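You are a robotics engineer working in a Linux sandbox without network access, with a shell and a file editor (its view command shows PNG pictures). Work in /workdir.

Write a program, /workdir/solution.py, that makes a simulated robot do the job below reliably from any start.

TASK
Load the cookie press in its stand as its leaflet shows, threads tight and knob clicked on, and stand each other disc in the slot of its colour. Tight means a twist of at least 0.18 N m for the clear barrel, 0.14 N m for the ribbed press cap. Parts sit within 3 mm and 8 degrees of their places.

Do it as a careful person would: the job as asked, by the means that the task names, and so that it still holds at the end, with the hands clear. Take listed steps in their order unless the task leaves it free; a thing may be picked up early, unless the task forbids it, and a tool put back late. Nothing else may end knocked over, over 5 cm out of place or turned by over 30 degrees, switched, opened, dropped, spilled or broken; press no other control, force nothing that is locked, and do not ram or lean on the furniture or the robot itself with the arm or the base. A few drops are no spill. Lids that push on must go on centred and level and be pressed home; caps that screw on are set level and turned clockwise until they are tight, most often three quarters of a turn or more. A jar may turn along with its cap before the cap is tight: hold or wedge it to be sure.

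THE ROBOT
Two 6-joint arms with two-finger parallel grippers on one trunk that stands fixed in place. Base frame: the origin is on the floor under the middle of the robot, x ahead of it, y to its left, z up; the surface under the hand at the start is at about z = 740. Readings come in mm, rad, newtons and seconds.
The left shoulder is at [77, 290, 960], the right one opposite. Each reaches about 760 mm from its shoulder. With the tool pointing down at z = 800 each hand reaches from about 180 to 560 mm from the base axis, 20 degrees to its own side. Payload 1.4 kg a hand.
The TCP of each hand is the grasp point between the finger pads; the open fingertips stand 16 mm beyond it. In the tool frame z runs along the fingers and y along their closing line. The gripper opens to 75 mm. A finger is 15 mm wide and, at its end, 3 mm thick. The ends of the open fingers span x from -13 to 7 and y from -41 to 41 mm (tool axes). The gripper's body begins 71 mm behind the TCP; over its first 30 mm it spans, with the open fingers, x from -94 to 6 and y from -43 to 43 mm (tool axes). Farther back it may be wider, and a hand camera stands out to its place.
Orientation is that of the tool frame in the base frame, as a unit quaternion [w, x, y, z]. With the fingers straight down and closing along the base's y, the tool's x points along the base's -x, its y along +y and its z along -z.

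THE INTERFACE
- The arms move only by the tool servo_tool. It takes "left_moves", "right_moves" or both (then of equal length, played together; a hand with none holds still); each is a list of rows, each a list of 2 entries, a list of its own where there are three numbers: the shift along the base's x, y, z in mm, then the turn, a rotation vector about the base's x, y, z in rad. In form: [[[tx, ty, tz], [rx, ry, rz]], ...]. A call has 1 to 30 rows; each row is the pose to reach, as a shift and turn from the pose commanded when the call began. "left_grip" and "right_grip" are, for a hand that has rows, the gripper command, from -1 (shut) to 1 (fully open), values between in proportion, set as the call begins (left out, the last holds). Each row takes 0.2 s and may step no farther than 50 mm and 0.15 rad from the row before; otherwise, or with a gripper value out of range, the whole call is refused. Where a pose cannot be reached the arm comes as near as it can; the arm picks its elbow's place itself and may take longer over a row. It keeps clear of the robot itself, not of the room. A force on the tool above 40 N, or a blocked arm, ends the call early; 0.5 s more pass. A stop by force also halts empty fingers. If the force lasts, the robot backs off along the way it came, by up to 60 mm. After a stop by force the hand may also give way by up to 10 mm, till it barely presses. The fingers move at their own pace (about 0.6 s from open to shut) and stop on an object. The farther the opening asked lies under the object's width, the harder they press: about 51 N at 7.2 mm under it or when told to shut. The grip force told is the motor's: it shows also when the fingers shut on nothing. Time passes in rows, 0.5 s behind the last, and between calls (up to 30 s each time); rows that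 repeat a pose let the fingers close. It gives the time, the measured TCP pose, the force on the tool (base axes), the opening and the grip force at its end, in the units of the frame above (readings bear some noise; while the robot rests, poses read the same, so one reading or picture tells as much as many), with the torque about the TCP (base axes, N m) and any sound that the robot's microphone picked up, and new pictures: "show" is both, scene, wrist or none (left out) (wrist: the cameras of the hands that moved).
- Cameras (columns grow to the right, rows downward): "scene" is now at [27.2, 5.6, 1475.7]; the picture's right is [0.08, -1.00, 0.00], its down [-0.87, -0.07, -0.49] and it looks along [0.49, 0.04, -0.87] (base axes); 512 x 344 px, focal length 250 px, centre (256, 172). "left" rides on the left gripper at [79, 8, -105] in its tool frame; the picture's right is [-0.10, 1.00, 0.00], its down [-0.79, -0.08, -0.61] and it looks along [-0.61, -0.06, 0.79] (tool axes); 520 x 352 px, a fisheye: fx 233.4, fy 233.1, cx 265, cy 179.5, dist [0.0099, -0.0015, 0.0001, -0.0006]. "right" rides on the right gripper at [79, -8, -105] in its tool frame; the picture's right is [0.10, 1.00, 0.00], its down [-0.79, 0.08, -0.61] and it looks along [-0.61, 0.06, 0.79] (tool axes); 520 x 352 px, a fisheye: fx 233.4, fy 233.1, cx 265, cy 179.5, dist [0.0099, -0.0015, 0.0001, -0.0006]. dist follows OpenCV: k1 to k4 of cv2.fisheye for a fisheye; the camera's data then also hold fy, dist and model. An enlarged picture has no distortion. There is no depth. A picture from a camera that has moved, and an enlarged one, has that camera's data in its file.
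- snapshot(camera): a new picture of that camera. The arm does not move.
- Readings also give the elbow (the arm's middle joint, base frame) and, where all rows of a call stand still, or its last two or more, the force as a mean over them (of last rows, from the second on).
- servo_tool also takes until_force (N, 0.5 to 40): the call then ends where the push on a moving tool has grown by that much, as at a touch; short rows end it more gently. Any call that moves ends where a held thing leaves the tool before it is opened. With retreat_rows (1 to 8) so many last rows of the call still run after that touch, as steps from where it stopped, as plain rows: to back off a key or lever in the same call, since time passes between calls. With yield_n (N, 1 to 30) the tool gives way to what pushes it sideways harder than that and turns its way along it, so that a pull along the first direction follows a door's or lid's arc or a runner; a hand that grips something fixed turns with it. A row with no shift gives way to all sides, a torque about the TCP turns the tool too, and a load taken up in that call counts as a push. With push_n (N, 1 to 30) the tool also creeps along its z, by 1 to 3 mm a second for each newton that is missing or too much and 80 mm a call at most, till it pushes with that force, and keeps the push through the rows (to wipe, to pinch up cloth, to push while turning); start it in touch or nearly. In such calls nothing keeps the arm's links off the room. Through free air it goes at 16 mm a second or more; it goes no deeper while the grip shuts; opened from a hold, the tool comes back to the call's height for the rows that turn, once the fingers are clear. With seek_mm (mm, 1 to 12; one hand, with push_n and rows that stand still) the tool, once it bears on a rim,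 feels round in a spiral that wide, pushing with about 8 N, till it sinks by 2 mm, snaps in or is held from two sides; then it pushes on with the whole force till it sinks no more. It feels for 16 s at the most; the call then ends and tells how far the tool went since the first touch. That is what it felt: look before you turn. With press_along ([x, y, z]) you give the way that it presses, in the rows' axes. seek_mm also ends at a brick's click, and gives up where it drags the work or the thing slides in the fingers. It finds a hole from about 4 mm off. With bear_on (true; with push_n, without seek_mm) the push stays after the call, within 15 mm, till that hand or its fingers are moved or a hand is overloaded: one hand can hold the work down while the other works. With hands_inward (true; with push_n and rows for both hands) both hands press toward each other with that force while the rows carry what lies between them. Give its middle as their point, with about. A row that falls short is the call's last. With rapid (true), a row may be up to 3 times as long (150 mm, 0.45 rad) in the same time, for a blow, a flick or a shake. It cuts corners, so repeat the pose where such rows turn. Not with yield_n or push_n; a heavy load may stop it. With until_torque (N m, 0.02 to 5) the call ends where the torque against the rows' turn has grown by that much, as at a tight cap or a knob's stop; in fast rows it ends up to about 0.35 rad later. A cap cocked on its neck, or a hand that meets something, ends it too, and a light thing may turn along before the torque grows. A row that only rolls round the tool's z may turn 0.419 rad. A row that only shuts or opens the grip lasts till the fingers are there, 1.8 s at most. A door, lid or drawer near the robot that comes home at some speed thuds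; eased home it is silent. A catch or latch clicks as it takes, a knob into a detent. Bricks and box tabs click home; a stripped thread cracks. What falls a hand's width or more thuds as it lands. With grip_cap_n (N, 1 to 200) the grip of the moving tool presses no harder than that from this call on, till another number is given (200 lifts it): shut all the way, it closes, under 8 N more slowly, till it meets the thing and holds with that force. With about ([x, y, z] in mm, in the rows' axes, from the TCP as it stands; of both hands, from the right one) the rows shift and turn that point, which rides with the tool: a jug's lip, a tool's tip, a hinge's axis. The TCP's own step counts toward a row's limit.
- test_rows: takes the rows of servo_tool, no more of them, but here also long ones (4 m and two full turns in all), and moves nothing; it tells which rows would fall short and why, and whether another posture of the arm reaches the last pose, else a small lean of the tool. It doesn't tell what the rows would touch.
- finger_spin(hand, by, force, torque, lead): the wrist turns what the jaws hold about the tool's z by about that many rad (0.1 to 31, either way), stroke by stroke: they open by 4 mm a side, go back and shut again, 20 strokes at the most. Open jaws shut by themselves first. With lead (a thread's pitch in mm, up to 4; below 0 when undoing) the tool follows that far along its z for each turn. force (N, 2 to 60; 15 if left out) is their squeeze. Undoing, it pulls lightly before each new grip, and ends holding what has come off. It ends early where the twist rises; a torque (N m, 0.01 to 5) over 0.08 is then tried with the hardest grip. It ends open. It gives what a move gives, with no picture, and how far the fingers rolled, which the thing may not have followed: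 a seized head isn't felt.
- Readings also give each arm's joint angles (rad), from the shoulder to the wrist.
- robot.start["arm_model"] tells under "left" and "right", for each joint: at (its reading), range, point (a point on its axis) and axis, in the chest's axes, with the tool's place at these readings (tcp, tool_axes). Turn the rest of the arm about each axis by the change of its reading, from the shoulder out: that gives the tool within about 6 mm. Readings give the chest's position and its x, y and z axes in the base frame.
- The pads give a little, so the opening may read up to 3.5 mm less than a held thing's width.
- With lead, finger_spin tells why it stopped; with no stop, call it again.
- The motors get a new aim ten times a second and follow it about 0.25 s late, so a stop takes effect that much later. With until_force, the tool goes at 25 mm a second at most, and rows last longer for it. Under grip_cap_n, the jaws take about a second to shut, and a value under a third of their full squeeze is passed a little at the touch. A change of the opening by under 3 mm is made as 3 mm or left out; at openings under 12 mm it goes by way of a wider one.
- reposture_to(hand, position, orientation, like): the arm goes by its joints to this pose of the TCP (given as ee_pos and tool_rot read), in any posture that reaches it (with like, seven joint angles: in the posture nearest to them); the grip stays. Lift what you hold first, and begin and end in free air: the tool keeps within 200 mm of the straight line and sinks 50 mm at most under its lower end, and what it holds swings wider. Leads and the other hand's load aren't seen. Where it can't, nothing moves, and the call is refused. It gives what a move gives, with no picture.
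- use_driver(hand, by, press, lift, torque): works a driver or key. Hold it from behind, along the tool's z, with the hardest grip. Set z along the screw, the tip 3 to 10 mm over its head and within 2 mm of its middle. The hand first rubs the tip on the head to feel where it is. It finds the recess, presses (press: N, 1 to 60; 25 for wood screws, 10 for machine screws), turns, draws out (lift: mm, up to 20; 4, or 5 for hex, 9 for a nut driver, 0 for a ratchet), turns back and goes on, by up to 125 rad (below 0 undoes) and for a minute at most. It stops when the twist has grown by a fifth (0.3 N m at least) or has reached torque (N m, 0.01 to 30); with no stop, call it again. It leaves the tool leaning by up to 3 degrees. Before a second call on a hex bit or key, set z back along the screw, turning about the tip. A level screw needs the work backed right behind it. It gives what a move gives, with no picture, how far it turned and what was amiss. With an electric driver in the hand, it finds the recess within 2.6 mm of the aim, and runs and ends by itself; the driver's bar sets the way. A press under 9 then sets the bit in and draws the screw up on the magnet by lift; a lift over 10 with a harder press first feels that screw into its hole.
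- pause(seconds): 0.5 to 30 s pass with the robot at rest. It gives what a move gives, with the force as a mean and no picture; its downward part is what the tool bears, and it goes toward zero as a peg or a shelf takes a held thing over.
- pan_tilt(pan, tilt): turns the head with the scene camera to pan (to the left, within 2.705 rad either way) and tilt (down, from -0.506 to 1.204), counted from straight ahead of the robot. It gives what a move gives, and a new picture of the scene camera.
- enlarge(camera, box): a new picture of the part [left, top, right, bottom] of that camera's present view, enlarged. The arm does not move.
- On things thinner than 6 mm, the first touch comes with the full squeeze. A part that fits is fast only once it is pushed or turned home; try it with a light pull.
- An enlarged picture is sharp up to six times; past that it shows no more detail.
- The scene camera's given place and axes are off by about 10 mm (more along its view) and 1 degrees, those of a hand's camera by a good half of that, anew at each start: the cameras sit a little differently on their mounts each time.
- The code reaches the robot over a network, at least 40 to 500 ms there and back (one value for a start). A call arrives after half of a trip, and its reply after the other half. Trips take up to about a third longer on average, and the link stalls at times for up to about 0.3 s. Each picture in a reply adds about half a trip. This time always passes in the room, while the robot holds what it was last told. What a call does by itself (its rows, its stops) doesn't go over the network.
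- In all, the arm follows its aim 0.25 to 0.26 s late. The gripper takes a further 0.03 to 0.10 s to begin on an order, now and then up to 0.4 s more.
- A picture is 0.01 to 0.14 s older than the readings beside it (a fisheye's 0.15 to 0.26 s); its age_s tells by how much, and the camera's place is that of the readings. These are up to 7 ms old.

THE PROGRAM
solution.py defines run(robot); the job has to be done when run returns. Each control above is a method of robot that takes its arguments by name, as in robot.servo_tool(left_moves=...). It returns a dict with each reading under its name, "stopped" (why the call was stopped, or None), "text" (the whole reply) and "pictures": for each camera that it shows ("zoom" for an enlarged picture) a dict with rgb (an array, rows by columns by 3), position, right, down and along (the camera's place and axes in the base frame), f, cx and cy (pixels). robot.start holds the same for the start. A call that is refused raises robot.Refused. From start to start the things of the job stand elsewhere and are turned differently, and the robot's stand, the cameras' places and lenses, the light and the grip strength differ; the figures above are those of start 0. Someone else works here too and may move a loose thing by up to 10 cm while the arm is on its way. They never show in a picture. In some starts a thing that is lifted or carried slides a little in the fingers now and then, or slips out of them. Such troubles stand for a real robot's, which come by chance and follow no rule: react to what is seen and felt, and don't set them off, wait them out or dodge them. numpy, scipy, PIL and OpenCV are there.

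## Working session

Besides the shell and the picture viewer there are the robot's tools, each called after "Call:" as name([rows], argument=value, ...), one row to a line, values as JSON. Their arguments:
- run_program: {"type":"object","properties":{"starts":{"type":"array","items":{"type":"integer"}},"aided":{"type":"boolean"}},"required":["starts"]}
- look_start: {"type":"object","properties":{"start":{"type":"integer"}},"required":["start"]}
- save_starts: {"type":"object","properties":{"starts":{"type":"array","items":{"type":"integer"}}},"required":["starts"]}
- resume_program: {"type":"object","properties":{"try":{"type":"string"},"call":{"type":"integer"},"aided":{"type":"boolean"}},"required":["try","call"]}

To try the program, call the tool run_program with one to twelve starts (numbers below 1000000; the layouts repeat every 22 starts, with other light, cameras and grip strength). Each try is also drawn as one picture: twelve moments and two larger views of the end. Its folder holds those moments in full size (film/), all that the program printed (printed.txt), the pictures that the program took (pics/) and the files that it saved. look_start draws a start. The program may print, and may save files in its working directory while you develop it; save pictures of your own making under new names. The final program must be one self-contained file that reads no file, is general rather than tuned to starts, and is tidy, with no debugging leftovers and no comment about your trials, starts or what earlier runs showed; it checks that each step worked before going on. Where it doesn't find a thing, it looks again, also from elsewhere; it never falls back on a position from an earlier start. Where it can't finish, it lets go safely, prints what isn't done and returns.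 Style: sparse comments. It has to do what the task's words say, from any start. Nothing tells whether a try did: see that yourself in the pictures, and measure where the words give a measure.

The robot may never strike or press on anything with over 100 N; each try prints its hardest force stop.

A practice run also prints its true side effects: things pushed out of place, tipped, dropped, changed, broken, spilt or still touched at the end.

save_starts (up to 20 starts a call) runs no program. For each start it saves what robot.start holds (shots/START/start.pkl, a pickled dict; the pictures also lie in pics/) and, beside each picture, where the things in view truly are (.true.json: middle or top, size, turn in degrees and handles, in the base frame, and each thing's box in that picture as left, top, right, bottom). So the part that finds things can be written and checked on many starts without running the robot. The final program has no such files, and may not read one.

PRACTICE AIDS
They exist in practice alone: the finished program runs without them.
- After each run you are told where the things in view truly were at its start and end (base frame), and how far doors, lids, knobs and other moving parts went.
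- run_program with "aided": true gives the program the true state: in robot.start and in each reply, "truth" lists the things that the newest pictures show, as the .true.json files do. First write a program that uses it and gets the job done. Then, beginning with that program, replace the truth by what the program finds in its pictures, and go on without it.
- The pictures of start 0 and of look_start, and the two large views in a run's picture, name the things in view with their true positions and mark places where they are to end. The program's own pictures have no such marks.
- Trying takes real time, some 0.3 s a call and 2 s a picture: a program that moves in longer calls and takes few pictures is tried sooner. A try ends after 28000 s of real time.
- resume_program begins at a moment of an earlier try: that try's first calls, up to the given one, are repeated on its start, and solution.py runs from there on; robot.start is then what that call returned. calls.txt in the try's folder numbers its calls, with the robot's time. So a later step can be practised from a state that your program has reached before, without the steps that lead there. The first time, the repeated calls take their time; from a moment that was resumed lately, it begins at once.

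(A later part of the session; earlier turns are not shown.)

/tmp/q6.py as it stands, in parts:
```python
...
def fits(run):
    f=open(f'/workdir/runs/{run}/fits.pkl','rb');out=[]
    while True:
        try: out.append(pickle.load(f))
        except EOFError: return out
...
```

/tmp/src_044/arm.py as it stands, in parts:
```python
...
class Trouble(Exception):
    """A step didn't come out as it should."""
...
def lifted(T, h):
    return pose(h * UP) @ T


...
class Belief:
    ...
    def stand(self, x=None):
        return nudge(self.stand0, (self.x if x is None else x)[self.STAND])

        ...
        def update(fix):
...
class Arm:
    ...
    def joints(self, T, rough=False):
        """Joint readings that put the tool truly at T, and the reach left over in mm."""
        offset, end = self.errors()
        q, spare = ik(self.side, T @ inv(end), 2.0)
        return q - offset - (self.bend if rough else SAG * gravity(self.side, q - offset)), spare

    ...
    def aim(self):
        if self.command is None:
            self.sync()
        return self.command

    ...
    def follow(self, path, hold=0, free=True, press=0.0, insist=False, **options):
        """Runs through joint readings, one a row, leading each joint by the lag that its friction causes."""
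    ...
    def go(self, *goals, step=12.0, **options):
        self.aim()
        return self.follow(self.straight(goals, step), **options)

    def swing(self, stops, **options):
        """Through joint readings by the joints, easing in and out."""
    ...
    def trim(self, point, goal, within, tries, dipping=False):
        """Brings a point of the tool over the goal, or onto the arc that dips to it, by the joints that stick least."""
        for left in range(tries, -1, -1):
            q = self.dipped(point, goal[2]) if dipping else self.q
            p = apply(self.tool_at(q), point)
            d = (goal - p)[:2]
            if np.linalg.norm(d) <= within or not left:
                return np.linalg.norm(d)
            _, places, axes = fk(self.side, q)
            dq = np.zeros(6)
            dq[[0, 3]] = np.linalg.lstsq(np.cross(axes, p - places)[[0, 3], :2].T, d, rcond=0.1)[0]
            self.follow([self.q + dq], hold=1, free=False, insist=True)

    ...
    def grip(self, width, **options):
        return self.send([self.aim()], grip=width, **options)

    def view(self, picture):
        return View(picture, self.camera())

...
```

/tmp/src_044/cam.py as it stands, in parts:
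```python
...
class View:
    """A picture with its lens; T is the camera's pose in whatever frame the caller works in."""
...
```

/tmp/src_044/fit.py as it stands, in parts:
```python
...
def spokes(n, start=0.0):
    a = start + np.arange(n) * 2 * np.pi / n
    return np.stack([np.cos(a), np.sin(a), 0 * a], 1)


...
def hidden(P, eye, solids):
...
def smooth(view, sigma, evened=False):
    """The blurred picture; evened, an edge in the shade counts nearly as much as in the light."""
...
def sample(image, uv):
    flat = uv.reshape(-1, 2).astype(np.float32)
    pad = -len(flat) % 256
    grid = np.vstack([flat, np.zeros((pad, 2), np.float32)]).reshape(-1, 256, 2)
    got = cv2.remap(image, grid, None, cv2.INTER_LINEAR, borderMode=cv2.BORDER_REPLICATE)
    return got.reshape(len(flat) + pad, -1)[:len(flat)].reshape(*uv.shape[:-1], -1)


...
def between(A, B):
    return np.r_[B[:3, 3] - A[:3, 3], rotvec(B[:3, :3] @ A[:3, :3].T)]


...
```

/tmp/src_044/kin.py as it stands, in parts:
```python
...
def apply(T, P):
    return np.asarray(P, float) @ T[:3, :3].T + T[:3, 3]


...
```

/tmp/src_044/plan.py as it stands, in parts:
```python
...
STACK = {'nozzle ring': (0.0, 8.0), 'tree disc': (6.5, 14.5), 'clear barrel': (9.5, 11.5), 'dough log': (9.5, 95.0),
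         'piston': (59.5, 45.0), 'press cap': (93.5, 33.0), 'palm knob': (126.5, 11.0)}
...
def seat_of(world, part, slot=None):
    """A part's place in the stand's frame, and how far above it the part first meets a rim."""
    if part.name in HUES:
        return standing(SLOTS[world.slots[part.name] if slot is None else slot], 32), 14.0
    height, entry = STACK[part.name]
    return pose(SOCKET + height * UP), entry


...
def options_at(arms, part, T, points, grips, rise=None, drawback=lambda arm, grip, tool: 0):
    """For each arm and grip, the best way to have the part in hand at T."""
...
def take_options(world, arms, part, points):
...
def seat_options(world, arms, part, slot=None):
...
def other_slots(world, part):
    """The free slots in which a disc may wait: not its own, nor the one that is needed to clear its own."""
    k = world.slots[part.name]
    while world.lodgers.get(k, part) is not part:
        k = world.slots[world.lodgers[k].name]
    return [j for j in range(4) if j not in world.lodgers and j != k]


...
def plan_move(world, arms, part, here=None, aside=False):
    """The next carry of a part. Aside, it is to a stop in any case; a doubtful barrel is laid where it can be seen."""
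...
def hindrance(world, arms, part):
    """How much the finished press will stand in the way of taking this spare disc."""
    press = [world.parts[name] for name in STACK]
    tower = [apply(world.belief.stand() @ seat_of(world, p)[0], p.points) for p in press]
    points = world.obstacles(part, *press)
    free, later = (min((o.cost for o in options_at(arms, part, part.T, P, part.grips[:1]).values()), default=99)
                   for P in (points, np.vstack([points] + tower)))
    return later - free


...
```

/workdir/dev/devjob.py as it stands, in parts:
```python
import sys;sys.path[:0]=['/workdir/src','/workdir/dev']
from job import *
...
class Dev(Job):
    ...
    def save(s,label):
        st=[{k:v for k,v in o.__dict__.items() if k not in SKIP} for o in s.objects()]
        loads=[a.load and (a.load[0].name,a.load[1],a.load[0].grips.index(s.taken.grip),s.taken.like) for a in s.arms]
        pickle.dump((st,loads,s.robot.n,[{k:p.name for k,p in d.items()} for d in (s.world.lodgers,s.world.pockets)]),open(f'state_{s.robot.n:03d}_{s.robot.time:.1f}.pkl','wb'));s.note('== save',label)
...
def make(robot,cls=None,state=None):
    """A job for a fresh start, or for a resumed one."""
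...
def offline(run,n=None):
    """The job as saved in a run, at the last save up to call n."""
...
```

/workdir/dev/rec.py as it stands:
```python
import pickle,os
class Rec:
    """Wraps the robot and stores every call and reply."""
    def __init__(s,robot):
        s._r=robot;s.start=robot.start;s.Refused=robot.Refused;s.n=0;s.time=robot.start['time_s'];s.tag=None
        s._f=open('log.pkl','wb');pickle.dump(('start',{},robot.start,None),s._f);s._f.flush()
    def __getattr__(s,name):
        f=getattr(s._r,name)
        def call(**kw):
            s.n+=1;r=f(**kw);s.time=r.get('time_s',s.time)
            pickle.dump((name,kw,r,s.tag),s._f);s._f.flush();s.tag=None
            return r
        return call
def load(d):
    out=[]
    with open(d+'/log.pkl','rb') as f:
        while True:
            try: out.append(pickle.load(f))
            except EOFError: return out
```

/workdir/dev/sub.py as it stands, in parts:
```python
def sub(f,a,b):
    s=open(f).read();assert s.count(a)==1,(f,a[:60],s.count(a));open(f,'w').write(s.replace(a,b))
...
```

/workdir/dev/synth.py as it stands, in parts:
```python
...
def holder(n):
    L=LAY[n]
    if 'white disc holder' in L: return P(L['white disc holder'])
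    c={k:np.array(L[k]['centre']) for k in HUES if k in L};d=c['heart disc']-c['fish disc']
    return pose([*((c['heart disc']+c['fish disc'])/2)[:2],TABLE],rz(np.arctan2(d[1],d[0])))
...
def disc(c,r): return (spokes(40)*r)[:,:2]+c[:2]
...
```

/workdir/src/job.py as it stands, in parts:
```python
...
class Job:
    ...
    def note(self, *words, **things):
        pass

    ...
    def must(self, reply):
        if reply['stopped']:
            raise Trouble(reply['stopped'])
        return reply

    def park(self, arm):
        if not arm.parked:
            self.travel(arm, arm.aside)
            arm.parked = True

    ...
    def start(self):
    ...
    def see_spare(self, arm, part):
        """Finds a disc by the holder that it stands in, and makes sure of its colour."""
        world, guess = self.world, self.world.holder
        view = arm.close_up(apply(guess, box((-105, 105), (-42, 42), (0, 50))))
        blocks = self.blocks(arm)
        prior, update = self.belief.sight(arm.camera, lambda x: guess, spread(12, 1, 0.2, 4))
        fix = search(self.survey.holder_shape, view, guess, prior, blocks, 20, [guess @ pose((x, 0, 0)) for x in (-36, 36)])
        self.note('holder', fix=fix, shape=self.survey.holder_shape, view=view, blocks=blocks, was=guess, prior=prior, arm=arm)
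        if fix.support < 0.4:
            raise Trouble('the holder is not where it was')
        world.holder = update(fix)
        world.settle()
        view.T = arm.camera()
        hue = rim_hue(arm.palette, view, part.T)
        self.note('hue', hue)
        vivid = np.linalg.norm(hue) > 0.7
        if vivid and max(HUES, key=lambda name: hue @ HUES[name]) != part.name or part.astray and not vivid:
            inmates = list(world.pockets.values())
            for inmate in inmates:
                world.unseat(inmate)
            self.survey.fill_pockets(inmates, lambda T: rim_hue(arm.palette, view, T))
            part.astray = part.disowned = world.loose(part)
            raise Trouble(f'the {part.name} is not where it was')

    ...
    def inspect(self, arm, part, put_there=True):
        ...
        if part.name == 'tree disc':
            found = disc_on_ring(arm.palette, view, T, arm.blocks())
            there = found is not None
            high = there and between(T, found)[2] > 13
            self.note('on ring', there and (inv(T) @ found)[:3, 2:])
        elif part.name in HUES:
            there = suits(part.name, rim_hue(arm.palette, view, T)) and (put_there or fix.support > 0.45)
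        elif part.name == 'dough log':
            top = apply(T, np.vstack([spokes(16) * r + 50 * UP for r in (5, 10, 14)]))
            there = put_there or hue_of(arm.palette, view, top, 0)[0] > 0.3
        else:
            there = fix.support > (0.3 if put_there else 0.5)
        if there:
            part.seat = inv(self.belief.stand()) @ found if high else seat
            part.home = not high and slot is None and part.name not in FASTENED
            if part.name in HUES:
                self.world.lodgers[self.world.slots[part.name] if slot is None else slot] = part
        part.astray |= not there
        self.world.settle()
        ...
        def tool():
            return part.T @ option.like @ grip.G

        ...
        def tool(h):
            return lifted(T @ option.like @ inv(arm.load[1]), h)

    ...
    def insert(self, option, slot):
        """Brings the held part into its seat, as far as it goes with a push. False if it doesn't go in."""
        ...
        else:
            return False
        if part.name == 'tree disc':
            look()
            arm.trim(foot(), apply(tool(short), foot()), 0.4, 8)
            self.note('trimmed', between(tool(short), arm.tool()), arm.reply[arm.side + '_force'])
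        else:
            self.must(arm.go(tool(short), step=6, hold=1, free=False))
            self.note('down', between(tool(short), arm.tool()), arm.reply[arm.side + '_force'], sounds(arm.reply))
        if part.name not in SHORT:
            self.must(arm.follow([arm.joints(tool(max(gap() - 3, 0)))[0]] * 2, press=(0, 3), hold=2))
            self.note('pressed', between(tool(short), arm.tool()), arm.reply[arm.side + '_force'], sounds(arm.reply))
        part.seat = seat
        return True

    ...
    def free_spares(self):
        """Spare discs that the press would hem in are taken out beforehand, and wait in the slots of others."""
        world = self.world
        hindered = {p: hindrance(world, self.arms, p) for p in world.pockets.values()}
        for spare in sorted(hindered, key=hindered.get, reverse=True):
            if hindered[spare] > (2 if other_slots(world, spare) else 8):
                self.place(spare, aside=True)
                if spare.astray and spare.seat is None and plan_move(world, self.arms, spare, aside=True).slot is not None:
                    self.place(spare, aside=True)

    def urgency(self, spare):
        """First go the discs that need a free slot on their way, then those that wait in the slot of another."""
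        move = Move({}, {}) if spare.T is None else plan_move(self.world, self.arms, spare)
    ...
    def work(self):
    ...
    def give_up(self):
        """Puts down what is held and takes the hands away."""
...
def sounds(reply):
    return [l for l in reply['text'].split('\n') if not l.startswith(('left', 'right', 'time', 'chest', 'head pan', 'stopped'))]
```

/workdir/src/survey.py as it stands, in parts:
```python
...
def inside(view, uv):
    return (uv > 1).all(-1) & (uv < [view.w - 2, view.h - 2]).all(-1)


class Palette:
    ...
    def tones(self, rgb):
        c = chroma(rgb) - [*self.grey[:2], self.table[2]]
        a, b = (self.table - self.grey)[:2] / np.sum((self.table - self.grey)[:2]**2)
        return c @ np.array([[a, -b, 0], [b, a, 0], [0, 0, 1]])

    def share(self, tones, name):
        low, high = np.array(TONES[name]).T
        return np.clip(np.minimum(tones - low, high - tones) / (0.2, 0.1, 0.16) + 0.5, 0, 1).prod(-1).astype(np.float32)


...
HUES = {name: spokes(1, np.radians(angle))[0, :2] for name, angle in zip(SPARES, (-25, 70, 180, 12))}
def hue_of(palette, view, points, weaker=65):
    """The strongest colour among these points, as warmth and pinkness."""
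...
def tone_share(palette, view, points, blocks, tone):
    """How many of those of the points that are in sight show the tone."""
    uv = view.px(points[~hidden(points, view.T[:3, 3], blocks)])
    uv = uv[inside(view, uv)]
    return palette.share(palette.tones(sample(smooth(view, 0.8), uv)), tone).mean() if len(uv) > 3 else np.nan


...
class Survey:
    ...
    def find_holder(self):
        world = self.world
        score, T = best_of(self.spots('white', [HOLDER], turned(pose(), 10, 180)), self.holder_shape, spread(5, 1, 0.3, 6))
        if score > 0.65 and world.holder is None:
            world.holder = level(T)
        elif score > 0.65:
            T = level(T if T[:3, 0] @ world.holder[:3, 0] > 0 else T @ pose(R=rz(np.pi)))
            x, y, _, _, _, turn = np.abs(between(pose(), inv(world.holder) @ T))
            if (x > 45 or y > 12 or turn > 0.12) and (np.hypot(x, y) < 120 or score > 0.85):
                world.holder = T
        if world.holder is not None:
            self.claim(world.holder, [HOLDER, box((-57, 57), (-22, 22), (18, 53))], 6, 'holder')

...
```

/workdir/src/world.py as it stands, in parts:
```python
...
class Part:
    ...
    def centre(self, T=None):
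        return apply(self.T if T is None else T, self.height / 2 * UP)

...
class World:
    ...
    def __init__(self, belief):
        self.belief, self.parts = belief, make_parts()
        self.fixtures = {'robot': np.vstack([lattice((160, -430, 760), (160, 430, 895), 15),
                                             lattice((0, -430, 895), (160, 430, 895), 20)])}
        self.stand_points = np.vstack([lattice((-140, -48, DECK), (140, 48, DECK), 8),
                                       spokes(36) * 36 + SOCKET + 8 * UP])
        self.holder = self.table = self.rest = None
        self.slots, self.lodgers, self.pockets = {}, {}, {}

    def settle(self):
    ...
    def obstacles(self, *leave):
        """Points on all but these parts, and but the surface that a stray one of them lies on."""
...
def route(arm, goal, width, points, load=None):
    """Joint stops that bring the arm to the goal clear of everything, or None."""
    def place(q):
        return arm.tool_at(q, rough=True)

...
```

View /tmp/a.png

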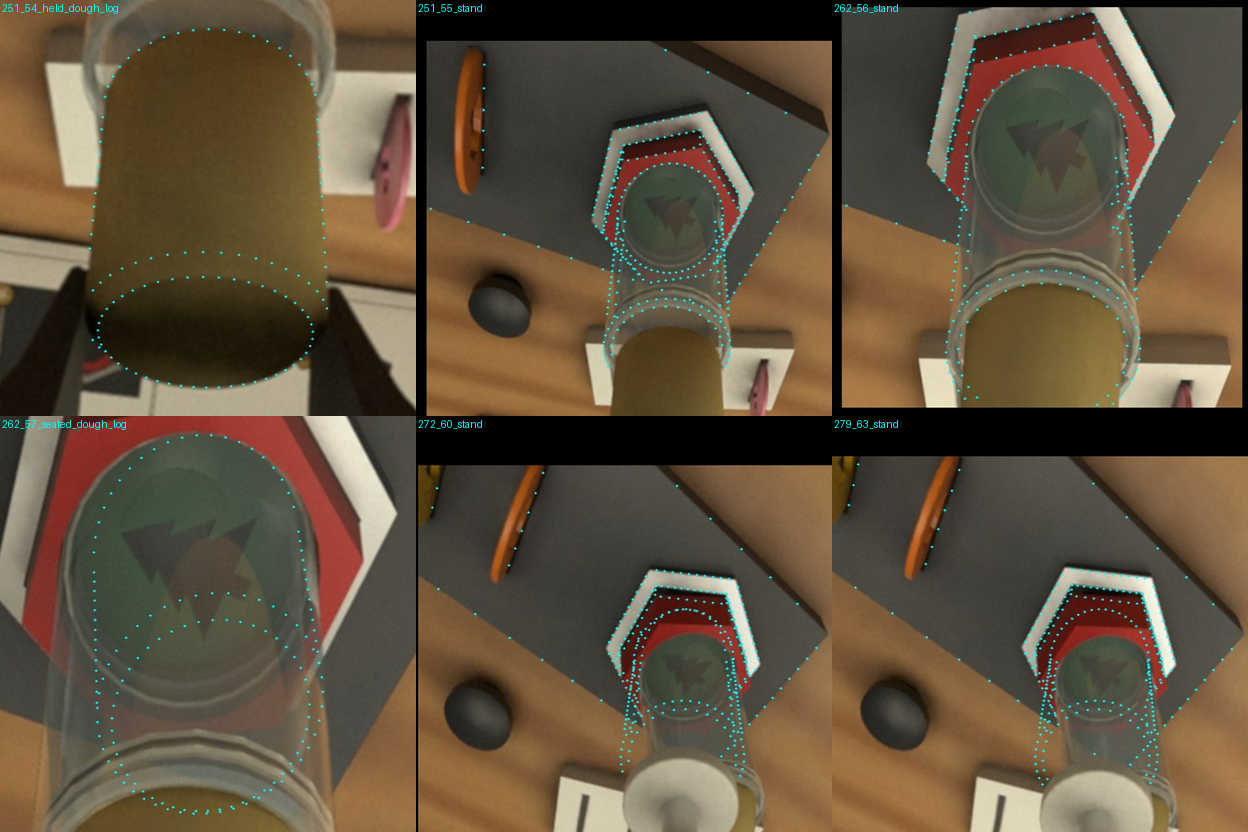

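```bash
cd /workdir && . dev/env; grep -h TROUBLE runs/0[34]*/notes.txt | awk '{$1="";$2="";print}' | sed 's/[0-9.]\+/N/g' | cut -c1-110 | sort | uniq -c | sort -rn | head -24; grep -H "TROUBLE.*\(left\|slip\|leav\)" runs/*/notes.txt | cut -c1-120 | head -30; echo; awk '/INJECT drop press cap/{f=1} f' runs/048_start231/notes.txt | grep -v "stand sup\|stroke\|twist\|== save\|poised\|dipped\|held" | cut -c1-170 | tail -32
```

```text
     96   TROUBLE injected
     19   TROUBLE the stand is not where it was
     18   TROUBLE the palm knob is not where it was
     18   TROUBLE the clear barrel is not where it was
     13   TROUBLE no way to take the heart disc to its place
     10   TROUBLE the fingers missed the shell disc
      9   TROUBLE no way to take the shell disc to its place
      8   TROUBLE the tree disc is not where it was
      8   TROUBLE the tree disc is not down in its seat
      7   TROUBLE the shell disc is not in sight
      7   TROUBLE the fish disc is not where it was
      7   TROUBLE no way to take the piston to its place
      7   TROUBLE no way to take the clear barrel to its place
      6   TROUBLE the thread of the clear barrel does not take
      6   TROUBLE the nozzle ring is not where it was
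      6   TROUBLE the holder is not where it was
      6   TROUBLE the hand does not get down to the press cap
      6   TROUBLE the dough log is not in sight
      6   TROUBLE stopped in row N (left hand): the held thing left the tool; the commanded pose is now the measured o
      6   TROUBLE no way to take the star disc to its place
      5   TROUBLE the star disc is not in sight
      5   TROUBLE no way to take the tree disc to its place
      4   TROUBLE the piston is not in sight
      4   TROUBLE the fish disc is not in sight
runs/024_start11/notes.txt:117   170 TROUBLE stopped in row 6 (left hand): the held thing left the tool; the commanded p
runs/025_start23/notes.txt:370   620 TROUBLE stopped in row 4 (left hand): the arm was blocked; the commanded pose is no
runs/025_start23/notes.txt:387   648 TROUBLE stopped in row 4 (left hand): the arm was blocked; the commanded pose is no
runs/025_start23/notes.txt:407   680 TROUBLE stopped in row 4 (left hand): the arm was blocked; the commanded pose is no
runs/025_start35/notes.txt:109   188 TROUBLE stopped in row 6 (left hand): the held thing left the tool; the commanded p
runs/025_start37/notes.txt:200   345 TROUBLE stopped in row 4 (right hand): the held thing left the tool; the commanded 
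runs/025_start41/notes.txt:244   527 TROUBLE stopped in row 9 (right hand): the held thing left the tool; the commanded 
runs/027_start67/notes.txt:712  1214 TROUBLE stopped in row 3 (right hand): the held thing left the tool; the commanded 
runs/027_start74/notes.txt:219   470 TROUBLE stopped in row 5 (right hand): the held thing left the tool; the commanded 
runs/031_start67/notes.txt:617  1066 TROUBLE stopped in row 3 (right hand): the held thing left the tool; the commanded 
runs/037_start88/notes.txt:398   772 TROUBLE stopped in row 18 (left hand): the force on the tool passed its limit at 40
runs/037_start88/notes.txt:409   811 TROUBLE stopped in row 19 (left hand): the force on the tool passed its limit at 40
runs/037_start93/notes.txt: 58    97 TROUBLE stopped in row 8 (left hand): the held thing left the tool; the commanded p
runs/037_start95/notes.txt:162   322 TROUBLE stopped in row 5 (left hand): the held thing left the tool; the commanded p
runs/038_start107/notes.txt:119   246 TROUBLE stopped in row 5 (left hand): the held thing left the tool; the commanded 
runs/038_start107/notes.txt:183   382 TROUBLE stopped in row 5 (right hand): the held thing left the tool; the commanded
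runs/038_start107/notes.txt:329   674 TROUBLE stopped in row 4 (right hand): the held thing left the tool; the commanded
runs/042_start132/notes.txt:426   748 TROUBLE stopped in row 17 (left hand): the held thing left the tool; the commanded
runs/047_start162/notes.txt: 53    98 TROUBLE stopped in row 3 (right hand): the held thing left the tool; the commanded
runs/048_start222/notes.txt:147   293 TROUBLE stopped in row 5 (left hand): the held thing left the tool; the commanded 
runs/048_start224/notes.txt:223   347 TROUBLE stopped in row 5 (left hand): the held thing left the tool; the commanded 

373   646 plan star disc left faces 0 0.00 0.00 None None
382   669 at grasp [0.5 -0.8 -2.5|-0.7 -0.6 -0.3]
383   672 gripped 2.40 18.80 [-0.4 -1.7 -2.3|-0.8 -0.6 -0.4]
391   683 down [-0.1 -0.9 0.5|-0.0 -0.1 -0.1] [0.7, 0.2, 2.2] []
392   684 pressed [-0.6 0.1 -1.1|-0.1 0.2 0.1] [0.6, -1.6, 4.3] []
396   688 seated star disc sup 0.90/28 [-0.1 -0.1 -0.4|0.1 -0.1 0.0]
396   688 plan shell disc left faces 0 0.00 0.01 None None
402   699 at grasp [0.9 0.5 0.2|-0.1 -0.1 0.2]
403   701 gripped 2.80 10.80 [0.6 0.3 -1.3|-0.3 -0.1 0.1]
411   710 down [-1.5 -0.4 0.4|-0.0 0.0 -0.2] [-0.1, -0.1, 0.9] []
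412   712 pressed [-0.8 0.4 -1.0|0.1 0.1 -0.2] [-1.4, -1.6, 4.3] []
416   716 seated shell disc sup 0.97/30 [0.4 0.2 0.6|-0.1 0.1 0.3]
416   716 plan fish disc right faces 0 0.23 0.42 None None
419   732 holder sup 0.88/92 [-0.6 -2.9 0.8|0.0 -0.2 -0.4]
419   732 hue [-1.1, 0.0]
423   737 at grasp [-0.8 -0.0 0.6|-0.0 0.3 0.0]
424   740 gripped 2.40 17.50 [-1.5 -0.4 -0.9|-0.1 0.4 0.0]
436   755 down [0.1 -0.2 0.6|0.0 0.0 -0.2] [-0.2, -0.4, 2.3] []
437   756 pressed [0.8 -1.4 -2.7|-0.4 -0.2 0.0] [-1.1, -0.7, 2.7] []
441   760 seated fish disc sup 0.76/41 [0.4 -0.7 0.3|0.3 -0.3 -0.0]
441   760 TROUBLE no way to take the heart disc to its place
446   772 survey {}
446   772 TROUBLE no way to take the heart disc to its place
449   777 survey {}
449   777 TROUBLE no way to take the heart disc to its place
452   785 survey {}
452   785 TROUBLE no way to take the heart disc to its place
455   793 survey {}
455   793 TROUBLE no way to take the heart disc to its place
458   801 survey {}
458   801 TROUBLE no way to take the heart disc to its place
458   801 CRASH Trouble('no way to take the heart disc to its place')
```

```bash
cd /workdir && . dev/env; for f in 024_start11 025_start35 025_start37 025_start41 027_start67 027_start74 037_start93 037_start95 038_start107 042_start132 048_start222 048_start224; do grep -B2 -H "held thing left" runs/$f/notes.txt | cut -c1-100 | sed 's/runs.//;s/.notes.txt//' | grep -v "^--" | awk '{printf "%s | ", substr($0,1,62)} END{print ""}'; done; echo; grep "plan\|TROUBLE\|INJECT\|survey" runs/048_start231/notes.txt | cut -c1-150 | head -24
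```

```text
024_start11-114   163 at grasp [0.1 0.7 0.8|-0.1 -0.1 -0.0] | 024_start11-115   165 gripped 45.90 34.30 [0.1 0.7 0.8|-0.1 -0 | 024_start11:117   170 TROUBLE stopped in row 6 (left hand): th | 
025_start35-106   182 at grasp [-0.9 0.3 1.0|0.2 0.4 0.0] | 025_start35-107   184 gripped 46.00 36.20 [-1.9 0.4 0.8|0.2 0. | 025_start35:109   188 TROUBLE stopped in row 6 (left hand): th | 
025_start37-198   340 at grasp [0.2 0.3 -0.4|0.3 -0.0 0.3] | 025_start37-199   342 gripped 37.40 7.10 [0.7 0.4 -0.3|0.3 -0. | 025_start37:200   345 TROUBLE stopped in row 4 (right hand): t | 
025_start41-241   521 at grasp [1.0 0.3 0.7|0.3 -0.1 -0.2] | 025_start41-242   523 gripped 37.40 7.80 [0.9 0.2 0.6|0.2 -0.0 | 025_start41:244   527 TROUBLE stopped in row 9 (right hand): t | 
027_start67-705  1205 stand sup 0.57/123 [0.1 0.3 0.4|0.0 -0.0 | 027_start67-711  1212 poised 0.49 [0.4 -0.1 -0.8|0.3 0.5 -0.3] | 027_start67:712  1214 TROUBLE stopped in row 3 (right hand): t | 027_start67:712  1214 CRASH Trouble('stopped in row 3 (right h | 
027_start74-217   465 at grasp [0.4 0.5 -1.6|0.0 -0.2 0.2] | 027_start74-218   467 gripped 37.80 3.30 [1.3 0.8 -2.9|0.2 -0. | 027_start74:219   470 TROUBLE stopped in row 5 (right hand): t | 
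037_start93- 55    90 at grasp [0.3 -0.6 0.4|0.1 0.0 -0.1] | 037_start93- 56    92 gripped 46.60 15.00 [0.8 -0.8 0.6|0.1 -0 | 037_start93: 58    97 TROUBLE stopped in row 8 (left hand): th | 
037_start95-160   318 at grasp [-0.4 -1.0 0.0|-0.2 0.1 0.0] | 037_start95-161   320 gripped 47.00 36.70 [-0.5 -1.0 0.0|-0.2  | 037_start95:162   322 TROUBLE stopped in row 5 (left hand): th | 
038_start107-116   240 at grasp [-0.1 -0.5 -0.4|-0.1 -0.1 0.0] | 038_start107-117   241 gripped 46.40 35.20 [0.8 -0.9 -0.2|-0.3 | 038_start107:119   246 TROUBLE stopped in row 5 (left hand): t | 038_start107-180   376 at grasp [-0.2 -0.4 -0.1|0.4 0.0 -0.1] | 038_start107-181   378 gripped 45.90 35.20 [-1.9 0.8 -0.0|0.7  | 038_start107:183   382 TROUBLE stopped in row 5 (right hand):  | 038_start107-327   670 at grasp [-0.4 -0.0 1.4|0.1 0.2 0.0] | 038_start107-328   671 gripped 56.50 36.00 [-0.2 -0.1 1.0|0.1  | 038_start107:329   674 TROUBLE stopped in row 4 (right hand):  | 
042_start132-425   740 == save shell disc | 042_start132-425   740 plan shell disc left side -52 4.37 10.2 | 042_start132:426   748 TROUBLE stopped in row 17 (left hand):  | 
048_start222-145   289 at grasp [-0.6 0.9 0.8|0.0 0.1 0.2] | 048_start222-146   291 gripped 45.90 35.40 [-0.8 0.9 0.9|0.0 - | 048_start222:147   293 TROUBLE stopped in row 5 (left hand): t | 
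048_start224-221   343 at grasp [-0.1 0.8 0.6|0.2 0.2 0.1] | 048_start224-222   345 gripped 45.90 39.20 [-0.1 1.0 0.6|0.2 0 | 048_start224:223   347 TROUBLE stopped in row 5 (left hand): t | 

  9    10 survey {'nozzle ring': [568, 259, 750, 0], 'tree disc': [386, 254, 760, 0], 'clear barrel': [393, 361, 764, 90], 'dough log': [312, -328, 76
 18    33 plan nozzle ring left above 16 0.25 0.35 None None
 40    70 plan tree disc left above 8 0.04 0.52 None None
 68   102 plan shell disc left faces 0 0.06 0.00 1 None
 92   135 plan star disc left faces 0 0.89 0.00 2 None
115   166 plan clear barrel left above 52 1.44 3.95 None None
161   273 plan dough log right above 32 0.88 1.02 None None
172   298 INJECT drop dough log 0.55 [449.5, -150.8, 937.2]
172   298 TROUBLE injected
179   306 survey {'dough log': [433, -141, 760, 90], 'piston': [362, -189, 779, 0], 'press cap': [464, -234, 748, 0], 'palm knob': [553, -259, 754, 0]
181   313 plan dough log right above 52 5.96 1.49 None None
212   362 plan piston right above 32 0.64 0.66 None None
238   400 plan press cap right above 32 0.65 1.34 None None
248   420 INJECT drop press cap 0.87 [463.5, 33.7, 943.9]
248   420 TROUBLE injected
256   430 survey {'press cap': [479, -14, 770, 90], 'palm knob': [553, -259, 754, 0], 'star disc': [347, -67, 772, 90], 'shell disc': [371, -42, 772, 
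258   437 plan press cap right above 32 3.33 1.34 None None
330   588 plan palm knob right above 32 0.64 1.05 None None
373   646 plan star disc left faces 0 0.00 0.00 None None
396   688 plan shell disc left faces 0 0.00 0.01 None None
416   716 plan fish disc right faces 0 0.23 0.42 None None
441   760 TROUBLE no way to take the heart disc to its place
446   772 survey {}
446   772 TROUBLE no way to take the heart disc to its place
```

```bash
cd /workdir && . dev/env; cat > /tmp/q14.py <<'E'
from devjob import *
sh=lambda T:[(a.side[0],g.kind,g.tilt,round(float(o.cost),1)) for (a,g),o in T.items()]
for run,n in (('048_start231',68),('048_start231',92),('048_start231',115),('048_start231',446)):
    j,log=offline(run,n);w=j.world
    print(n,{p.name[:5]:round(hindrance(w,j.arms,p),1) for p in w.pockets.values()},w.holder[:2,3].round(1),{k:p.name[:5] for k,p in w.lodgers.items()})
p=w.parts['heart disc'];pts=w.obstacles(p);print(p.centre().round())
print('here',sh(take_options(w,j.arms,p,pts)),'any',sh(options_at(j.arms,p,p.T,pts,p.grips)));print('there',sh(seat_options(w,j.arms,p)))
for name,P in w.fixtures.items():
    F=dict(w.fixtures);w.fixtures={k:v for k,v in F.items() if k!=name};print('without',name,sh(options_at(j.arms,p,p.T,w.obstacles(p),p.grips)));w.fixtures=F
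c=w.fixtures['clutter'];print((c[np.linalg.norm(c-p.centre(),axis=1)<200]).round()[::6][:30].tolist())
print(w.fixtures['leaflet'][[0,29,-1]].round())
E
python3 /tmp/q14.py; grep -h "plan.*disc" runs/042_start121/notes.txt runs/044_start143/notes.txt runs/04[01]_start99/notes.txt 2>/dev/null | cut -c1-90
```

```text
68 {'star ': np.float64(98.9), 'heart': np.float64(1.8), 'fish ': np.float64(0.4), 'shell': np.float64(98.9)} [ 595.5   21.5] {}
92 {'star ': np.float64(98.9), 'heart': np.float64(99.0), 'fish ': np.float64(0.0)} [ 594.9    9.8] {1: 'shell'}
115 {'heart': np.float64(99.0), 'fish ': np.float64(0.0)} [ 594.9   10.4] {1: 'shell', 2: 'star '}
446 {'heart': np.float64(99.0)} [ 593.7    7.4] {np.int64(0): 'star ', np.int64(3): 'shell', np.int64(2): 'fish '}
[ 600.   61.  769.]
here [] any []
there [('l', 'faces', 0, 0.0), ('l', 'side', -90, 6.0), ('l', 'side', -75, 1.6), ('l', 'side', -60, 2.3), ('l', 'side', -52, 3.1), ('l', 'side', -45, 4.3), ('l', 'side', 45, 4.6), ('l', 'side', 52, 3.3), ('l', 'side', 60, 2.5), ('l', 'side', 75, 1.4), ('l', 'above', 44, 6.2), ('r', 'faces', 0, 0.4), ('r', 'side', -75, 0.9), ('r', 'side', -60, 1.3), ('r', 'side', -52, 1.9), ('r', 'side', -45, 2.0), ('r', 'side', -38, 1.7)]
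without robot []
without leaflet []
without clutter []
[]
[[ 657. -183.  740.]
 [ 673.  246.  740.]
 [ 824.  241. 1002.]]
 49    88 plan tree disc left above 8 0.04 0.50 None None
 74   131 plan tree disc left above 8 0.05 0.50 None None
108   177 plan heart disc left faces 0 0.04 0.00 0 None
127   208 plan shell disc left faces 0 0.12 0.00 2 None
146   238 plan star disc left faces 0 0.78 0.01 3 None
```

```bash
cd /workdir && . dev/env; cat /tmp/q12.py | head -20; cat > /tmp/q15.py <<'E'
from devjob import *
from rec import load
out=[]
for d in sorted(glob.glob('/workdir/runs/04[1-8]_*')):
    if not os.path.exists(d+'/fits.pkl'): continue
    f=open(d+'/fits.pkl','rb');R=[]
    try:
        while 1: R.append(pickle.load(f))
    except EOFError: pass
    R=[r for r in R if r[1]=='seated dough log']
    if not R: continue
    st=pickle.load(open(sorted(glob.glob(d+'/state_*'))[-1],'rb'))[0]
    for n,_,vd,T,was,blocks,x in R:
        v=View.__new__(View);v.__dict__.update(vd);v.blurred={}
        pal=st[4 if str(x['arm']['side'])=='left' else 5]['palette']
        top=apply(was,np.vstack([spokes(16)*r+50*UP for r in (5,10,14)]))
        mid=apply(was,np.vstack([spokes(16)*r+25*UP for r in (5,10,14)]))
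        out.append('%s:%d %.2f %.2f %.2f'%(d[-3:],n,x['support'],hue_of(pal,v,top,0)[0],hue_of(pal,v,mid,0)[0]))
print('; '.join(out))
E
python3 /tmp/q15.py
```

```text
import sys
from devjob import *
ims=[]
for a in sys.argv[1:]:
    run,ns=a.split(':');ns=[int(n) for n in ns.split(',')]
    with open(f'/workdir/runs/{run}/fits.pkl','rb') as f:
        while True:
            try: n,name,vd,T,was,blocks,x=pickle.load(f)
            except EOFError: break
            if name=='seated tree disc' and n in ns:
                v=View.__new__(View);v.__dict__.update(vd);uv=v.px(apply(was,cylinder(45,0,25)));c=uv.mean(0);h=np.ptp(uv,axis=0).max()/2
                im=Image.fromarray(v.rgb).crop((*(c-h),*(c+h))).resize((260,260));ims.append(im)
W=Image.new('RGB',(260*min(len(ims),5),260*((len(ims)+4)//5)))
for i,im in enumerate(ims): W.paste(im,(260*(i%5),260*(i//5)))
W.save('/tmp/a.png')
112:186 0.46 0.42 0.42; 113:225 0.64 0.66 0.47; 114:267 0.57 0.41 0.14; 116:162 0.45 0.69 0.52; 117:196 0.42 0.01 -0.17; 118:188 0.19 0.68 0.46; 119:161 0.50 0.62 0.49; 120:189 0.65 0.48 0.22; 122:174 0.63 0.73 0.44; 123:166 0.49 0.57 0.45; 124:166 0.30 0.11 -0.05; 125:207 0.54 0.32 0.17; 126:154 0.45 0.46 0.38; 127:198 0.50 0.91 0.76; 128:178 0.48 0.46 0.27; 129:218 0.45 0.52 0.48; 130:196 0.29 0.69 0.57; 131:159 0.47 0.63 0.59; 132:235 0.43 0.58 0.60; 133:267 0.66 0.20 -0.00; 135:233 0.60 0.33 0.04; 136:297 0.66 0.19 -0.09; 138:214 0.43 0.30 0.19; 139:223 0.37 0.55 0.47; 140:404 0.19 0.76 0.65; 141:285 0.25 0.04 -0.06; 141:288 0.14 0.07 -0.09; 141:311 0.51 0.59 0.63; 142:238 0.60 0.56 0.33; 145:208 0.51 0.58 0.47; 220:262 0.21 0.17 0.03; 221:203 0.56 0.46 0.39; 222:234 0.48 0.39 0.27; 223:221 0.15 0.48 0.23; 224:321 0.66 0.56 0.37; 225:179 0.17 0.42 0.37; 226:192 0.51 0.43 0.41; 227:216 0.56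 0.63 0.48; 228:245 0.44 0.63 0.60; 229:187 0.30 0.35 0.13; 230:241 0.57 0.67 0.52; 231:212 0.59 0.54 0.25
```

```bash
cd /workdir && . dev/env; cat > /tmp/q16.py <<'E'
from devjob import *
out=[];ims=[];from PIL import ImageDraw
for d in sorted(glob.glob('/workdir/runs/04[1-8]_*')):
    if not os.path.exists(d+'/fits.pkl'): continue
    f=open(d+'/fits.pkl','rb');R=[]
    try:
        while 1: R.append(pickle.load(f))
    except EOFError: pass
    R=[r for r in R if r[1]=='seated dough log']
    if not R: continue
    st=pickle.load(open(sorted(glob.glob(d+'/state_*'))[-1],'rb'))[0]
    for n,_,vd,T,was,blocks,x in R:
        v=View.__new__(View);v.__dict__.update(vd);v.blurred={}
        pal=st[4 if str(x['arm']['side'])=='left' else 5]['palette']
        out.append((d[-3:],n,v,pal,was))
        if d[-3:] in('117','124','133','141','220','136','127'):
            im=Image.fromarray(v.rgb);D=ImageDraw.Draw(im)
            for z in (50,95):
                for u in v.px(apply(was,spokes(24)*19+z*UP)): D.point(tuple(u),fill=(0,255,255))
            D.text((3,3),f'{d[-3:]}:{n}',fill=(0,255,255));ims.append(im.resize((300,300)))
pickle.dump(out,open('/tmp/dough.pkl','wb'))
W=Image.new('RGB',(1500,600))
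for i,im in enumerate(ims[:10]): W.paste(im,(300*(i%5),300*(i//5)))
W.save('/tmp/a.png')
E
python3 /tmp/q16.py; grep -n "tone_share" src/*.py
```

```text
src/survey.py:217:def tone_share(palette, view, points, blocks, tone):
```

View /tmp/a.png

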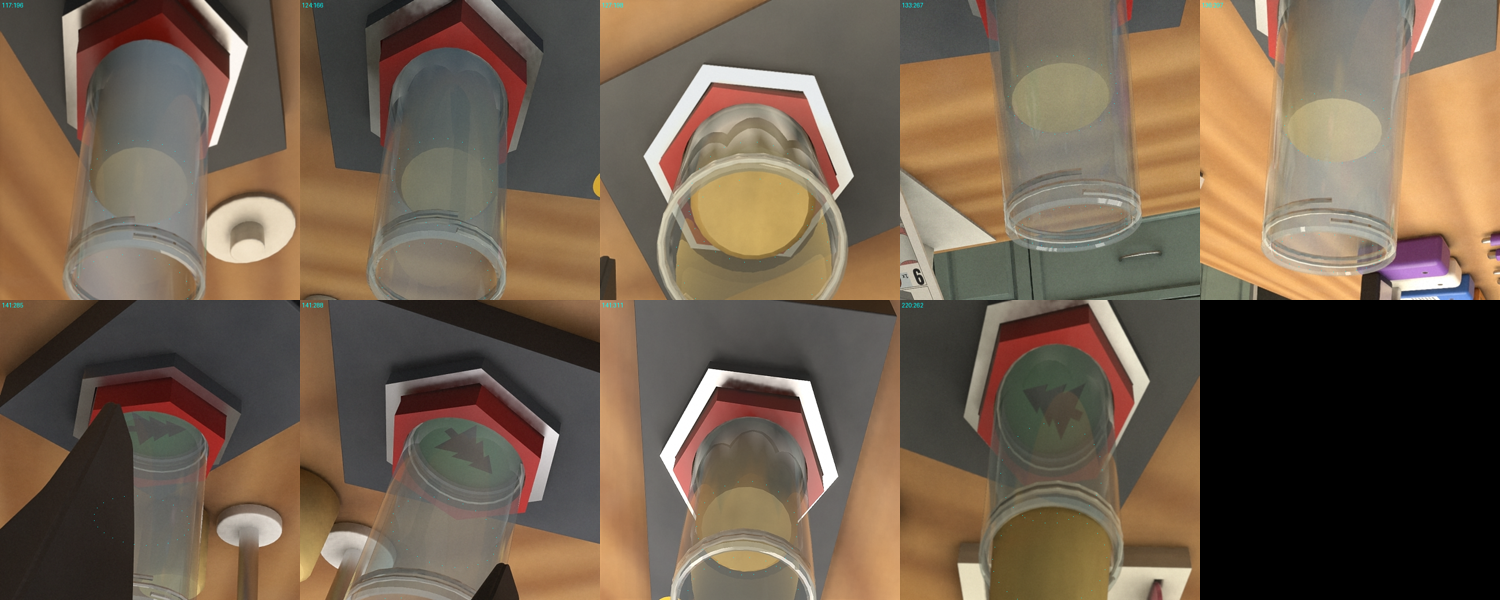

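```bash
cd /workdir && . dev/env; cat > /tmp/q17.py <<'E'
from devjob import *
o=[]
for s,n,v,pal,T in pickle.load(open('/tmp/dough.pkl','rb')):
    def tone(z,rs=(6,11,16)):
        uv=v.px(apply(T,np.vstack([spokes(16)*r+z*UP for r in rs])));uv=uv[inside(v,uv)]
        return np.median(pal.tones(sample(smooth(v,0.8),uv)),0) if len(uv)>8 else np.full(3,np.nan)
    a,b=tone(0),tone(50)
    o.append('%s:%d %.2f %.2f|%.2f %.2f'%(s,n,*a[:2],*b[:2]))
print('; '.join(o))
E
python3 /tmp/q17.py
```

```text
112:186 0.21 -0.05|0.49 -0.23; 113:225 0.38 -0.00|0.61 -0.30; 114:267 0.04 0.08|0.40 -0.23; 116:162 0.31 -0.16|0.77 -0.32; 117:196 -0.32 -0.05|-0.02 -0.08; 118:188 0.33 -0.07|0.57 -0.22; 119:161 0.33 -0.17|0.68 -0.30; 120:189 0.16 -0.01|0.46 -0.26; 122:174 0.19 -0.10|0.98 -0.38; 123:166 0.28 -0.05|0.56 -0.27; 124:166 -0.20 -0.05|0.11 -0.12; 125:207 0.02 0.03|0.31 -0.18; 126:154 0.19 -0.06|0.50 -0.24; 127:198 0.45 -0.11|0.98 -0.33; 128:178 0.12 -0.00|0.45 -0.20; 129:218 0.28 -0.12|0.54 -0.25; 130:196 0.44 -0.20|0.77 -0.29; 131:159 0.43 -0.13|0.69 -0.31; 132:235 0.38 -0.14|0.64 -0.29; 133:267 nan nan|0.21 -0.21; 135:233 nan nan|0.32 -0.25; 136:297 -0.20 0.00|0.17 -0.15; 138:214 -0.04 -0.05|0.28 -0.15; 139:223 0.27 -0.07|0.59 -0.27; 140:404 0.49 -0.15|0.88 -0.29; 141:285 -0.17 -0.15|-0.01 -0.05; 141:288 -0.10 -0.37|0.07 -0.05; 141:311 0.44 -0.14|0.69 -0.27; 142:238 0.25 -0.05|0.55 -0.28; 145:208 0.27 -0.07|0.58 -0.27; 220:262 -0.18 -0.35|0.10 -0.06; 221:203 nan nan|0.46 -0.30; 222:234 0.08 -0.00|0.39 -0.19; 223:221 0.14 0.04|0.45 -0.28; 224:321 nan nan|0.56 -0.32; 225:179 0.17 -0.02|0.45 -0.14; 226:192 0.14 -0.02|0.48 -0.21; 227:216 0.29 -0.08|0.63 -0.30; 228:245 0.46 -0.11|0.73 -0.22; 229:187 -0.13 -0.07|0.28 -0.14; 230:241 nan nan|0.66 -0.31; 231:212 nan nan|0.53 -0.29
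```

```bash
cd /workdir && . dev/env; python3 - <<'E'
import sys;sys.path.insert(0,'dev')
from sub import sub
sub('src/job.py',"""            top = apply(T, np.vstack([spokes(16) * r + 50 * UP for r in (5, 10, 14)]))
            there = put_there or hue_of(arm.palette, view, top, 0)[0] > 0.3
""","""            there = dough_in_barrel(arm.palette, view, T, put_there)
""")
sub('src/survey.py','''def tone_share(palette, view, points, blocks, tone):
    """How many of those of the points that are in sight show the tone."""
    uv = view.px(points[~hidden(points, view.T[:3, 3], blocks)])
    uv = uv[inside(view, uv)]
    return palette.share(palette.tones(sample(smooth(view, 0.8), uv)), tone).mean() if len(uv) > 3 else np.nan
''','''def dough_in_barrel(palette, view, seat, expected):
    """Through the wall, the dough shows warm at its top and hides the green disc at its foot."""
    face = np.vstack([spokes(16) * r for r in (5, 10, 14)])
    foot, top = (hue_of(palette, view, apply(seat, face + z * UP), 0) for z in (0, 50))
    return foot[1] > top[1] - 0.13 and (expected or top[0] > 0.3)
''')
sub('src/arm.py','''        for left in range(tries, -1, -1):
''','''        for k in range(2 * tries + 1):
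''')
sub('src/arm.py','''            if np.linalg.norm(d) <= within or not left:
                return np.linalg.norm(d)
''','''            if np.linalg.norm(d) <= within * max(1, 1.6 * k / tries) or k == 2 * tries:
                return
''')
sub('src/job.py',"""            self.note('down', between(tool(short), arm.tool()), arm.reply[arm.side + '_force'], sounds(arm.reply))
""","""            self.note('down', between(tool(short), arm.tool()), arm.reply[arm.side + '_force'], sounds(arm.reply))
            if short and np.linalg.norm(between(tool(short), arm.tool())[:3]) > 6.5:
                self.must(arm.go(lifted(arm.tool(), 10), tool(entry + 10), step=7))
                return False
""")
E
grep -n "arm.trim(\|\.trim(" src/*.py | cut -c1-150
cat > /tmp/q18.py <<'E'
from devjob import *
o=[]
for s,n,v,pal,T in pickle.load(open('/tmp/dough.pkl','rb')):
    face = np.vstack([spokes(16) * r for r in (5, 10, 14)])
    foot, top = (hue_of(pal, v, apply(T, face + z * UP), 0) for z in (0, 50))
    o.append((round(foot[1]-top[1],2),s))
print(sorted(o)[:9])
def hind(world,arms,part,m):
    press = [world.parts[name] for name in STACK]
    tower = np.vstack([apply(world.belief.stand() @ seat_of(world, p)[0], p.points) for p in press])
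    points = world.obstacles(part, *press)
    free, later = (min((o.cost for o in options_at(arms, part, part.T, P, part.grips[:1]).values()), default=99)
                   for P in (points, np.vstack([points] + [tower+m*u for u in spokes(4)])))
    return later - free
seen=set()
for d in sorted(glob.glob('/workdir/runs/04[0-8]_*'))[::-1]:
    k=int(d.split('start')[-1])%22
    if k in seen or not os.path.exists(d+'/notes.txt'): continue
    ns=[int(l.split()[0]) for l in open(d+'/notes.txt') if '== save tree' in l]
    if not ns: continue
    try: j,log=offline(d.split('/')[-1],ns[0])
    except Exception as e: continue
    seen.add(k);w=j.world
    H=[[hind(w,j.arms,p,m) for p in w.pockets.values()] for m in (0,6,12)]
    if np.max(H)>1: print(k,d[-3:],' | '.join(' '.join('%.0f'%h for h in r) for r in H),flush=True)
print(len(seen))
E
python3 /tmp/q18.py
```

```text
src/job.py:275:            arm.trim(middle, apply(tool(), middle), 0.7, 6, dipping=True)
src/job.py:317:            arm.trim(PADS, apply(tool(), PADS), 2, 3)
src/job.py:329:            arm.trim(PADS, apply(tool(), PADS), 1.2, 4)
src/job.py:410:            arm.trim(foot(), apply(tool(entry), foot()) + shift, 0.5, 6, dipping=True)
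src/job.py:422:            arm.trim(foot(), apply(tool(short), foot()), 0.4, 8)
[(np.float64(-0.27), '141'), (np.float64(-0.22), '220'), (np.float64(-0.03), '141'), (np.float64(0.05), '117'), (np.float64(0.08), '124'), (np.float64(0.09), '119'), (np.float64(0.1), '141'), (np.float64(0.1), '229'), (np.float64(0.11), '140')]
11 231 99 2 0 99 | 99 99 1 99 | 99 99 3 99
10 230 0 99 0 0 | 0 99 0 0 | 0 99 0 1
9 229 0 0 0 0 | 0 0 1 0 | 0 0 3 0
8 228 2 0 99 0 | 6 0 99 0 | 99 0 99 0
7 227 0 3 0 0 | 0 99 0 0 | 0 99 0 0
6 226 0 1 0 0 | 0 1 0 0 | 0 3 0 0
4 224 0 99 0 99 | 0 99 0 99 | 0 99 0 99
3 223 0 99 0 99 | 1 99 0 99 | 2 99 0 99
0 220 99 0 99 99 | 99 0 99 99 | 99 1 99 99
20 152 0 0 0 0 | 0 0 0 0 | 0 0 1 0
19 151 0 99 0 1 | 0 99 0 2 | 0 99 0 2
17 127 99 0 99 1 | 99 0 99 4 | 99 0 99 99
16 126 0 0 0 0 | 0 1 0 0 | 0 2 0 0
15 125 0 99 0 4 | 0 99 0 7 | 0 99 0 99
22
```

```bash
cd /workdir && . dev/env; python3 - <<'E'
import sys;sys.path.insert(0,'dev')
from sub import sub
sub('src/survey.py',"""            if (x > 45 or y > 12 or turn > 0.12) and (np.hypot(x, y) < 120 or score > 0.85):
""","""            moved = (x > 45 or y > 12 or turn > 0.12) and (np.hypot(x, y) < 120 or score > 0.85)
            if moved or not world.holder_seen_close:
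""")
sub('src/world.py',"""        self.holder = self.table = self.rest = None
""","""        self.holder = self.table = self.rest = None
        self.holder_seen_close = False
""")
sub('src/job.py',"""        world.holder = update(fix)
""","""        world.holder, world.holder_seen_close = update(fix), True
""")
sub('src/plan.py','''    """How much the finished press will stand in the way of taking this spare disc."""
    press = [world.parts[name] for name in STACK]
    tower = [apply(world.belief.stand() @ seat_of(world, p)[0], p.points) for p in press]
''','''    """How much the finished press, give or take a little, will stand in the way of taking this spare disc."""
    press = [world.parts[name] for name in STACK]
    tower = [apply(world.belief.stand() @ seat_of(world, p)[0], p.points) + 7 * u for p in press for u in spokes(4)]
''')
sub('src/job.py',"""        world = self.world
        hindered = {p: hindrance(world, self.arms, p) for p in world.pockets.values()}
        for spare in sorted(hindered, key=hindered.get, reverse=True):
            if hindered[spare] > (2 if other_slots(world, spare) else 8):
                self.place(spare, aside=True)
                if spare.astray and spare.seat is None and plan_move(world, self.arms, spare, aside=True).slot is not None:
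                    self.place(spare, aside=True)
""","""        world = self.world
        for _ in HUES:
            hindered = {p: hindrance(world, self.arms, p) for p in world.pockets.values()}
            spare = max(hindered, key=hindered.get, default=None)
            if spare is None or hindered[spare] < (3 if other_slots(world, spare) else 9):
                return
            self.place(spare, aside=True)
            if spare.astray and spare.seat is None and plan_move(world, self.arms, spare, aside=True).slot is not None:
                self.place(spare, aside=True)
""")
E
cat > dev/sol_slip2.py <<'E'
import sys;sys.path[:0]=['/workdir/src','/workdir/dev']
from devjob import *
SETS=[['clear barrel','piston','fish disc'],['tree disc','palm knob','dough log'],['clear barrel','shell disc','press cap'],['dough log','nozzle ring','star disc'],['clear barrel','heart disc','palm knob']]
class Slip(Dev):
    """Drops early in a carry, where the real slips come."""
    def drop(s,arm,path):
        arm.follow(path,grip=min(arm.width+14,75),hold=2,free=False);arm.grip(0);s.note('INJECT drop',arm.load[0].name,arm.tool()[:3,3])
        raise Trouble('injected')
    def lift(s,arm):
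        name=arm.load[0].name
        s.seen[name]=s.seen.get(name,0)+1
        s.due=name in s.drops and (name!='clear barrel' or s.seen[name]>1 or s.rng.uniform()<0.6)
        if s.due: s.drops.remove(name)
        super().lift(arm)
        if s.due and s.rng.uniform()<0.35:
            s.due=False;s.drop(arm,[arm.q]*2)
    def travel(s,arm,goal,opening=None):
        if arm.load and s.due and goal.ndim==2:
            s.due=False
            for o in s.arms:
                if o is not arm: s.park(o)
            arm.aim();stops=route(arm,arm.joints(goal)[0],arm.width,s.world.obstacles(arm.load[0]),arm.load)
            fine=[q for a,b in zip([arm.q]+stops,stops) for q in np.linspace(a,b,int(np.abs(b-a).max()/0.03)+2)[1:]]
            k=min(int(s.rng.uniform(3,18)),len(fine)-1);arm.parked=False;arm.swing(fine[k%6:k+1:6],hold=1)
            s.drop(arm,fine[k:k+6:2])
        super().travel(arm,goal,opening)
def run(robot):
    j,resumed=make(robot,Slip);n=int(os.getcwd().split('start')[-1])
    if not resumed: j.rng=np.random.default_rng(n);j.drops=list(SETS[n%len(SETS)]);j.seen={};j.due=False
    try:
        if not resumed: j.start()
        j.work()
        j.note('DONE')
    except Exception as e:
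        j.note('CRASH',repr(e));print(traceback.format_exc()[-600:] if not isinstance(e,Trouble) else e);j.give_up()
E
cp dev/sol_slip2.py solution.py; python3 dev/build.py /tmp/sol_check.py
```

```text
twice: set()
unused: []
long lines: 0 lines: 2616
```

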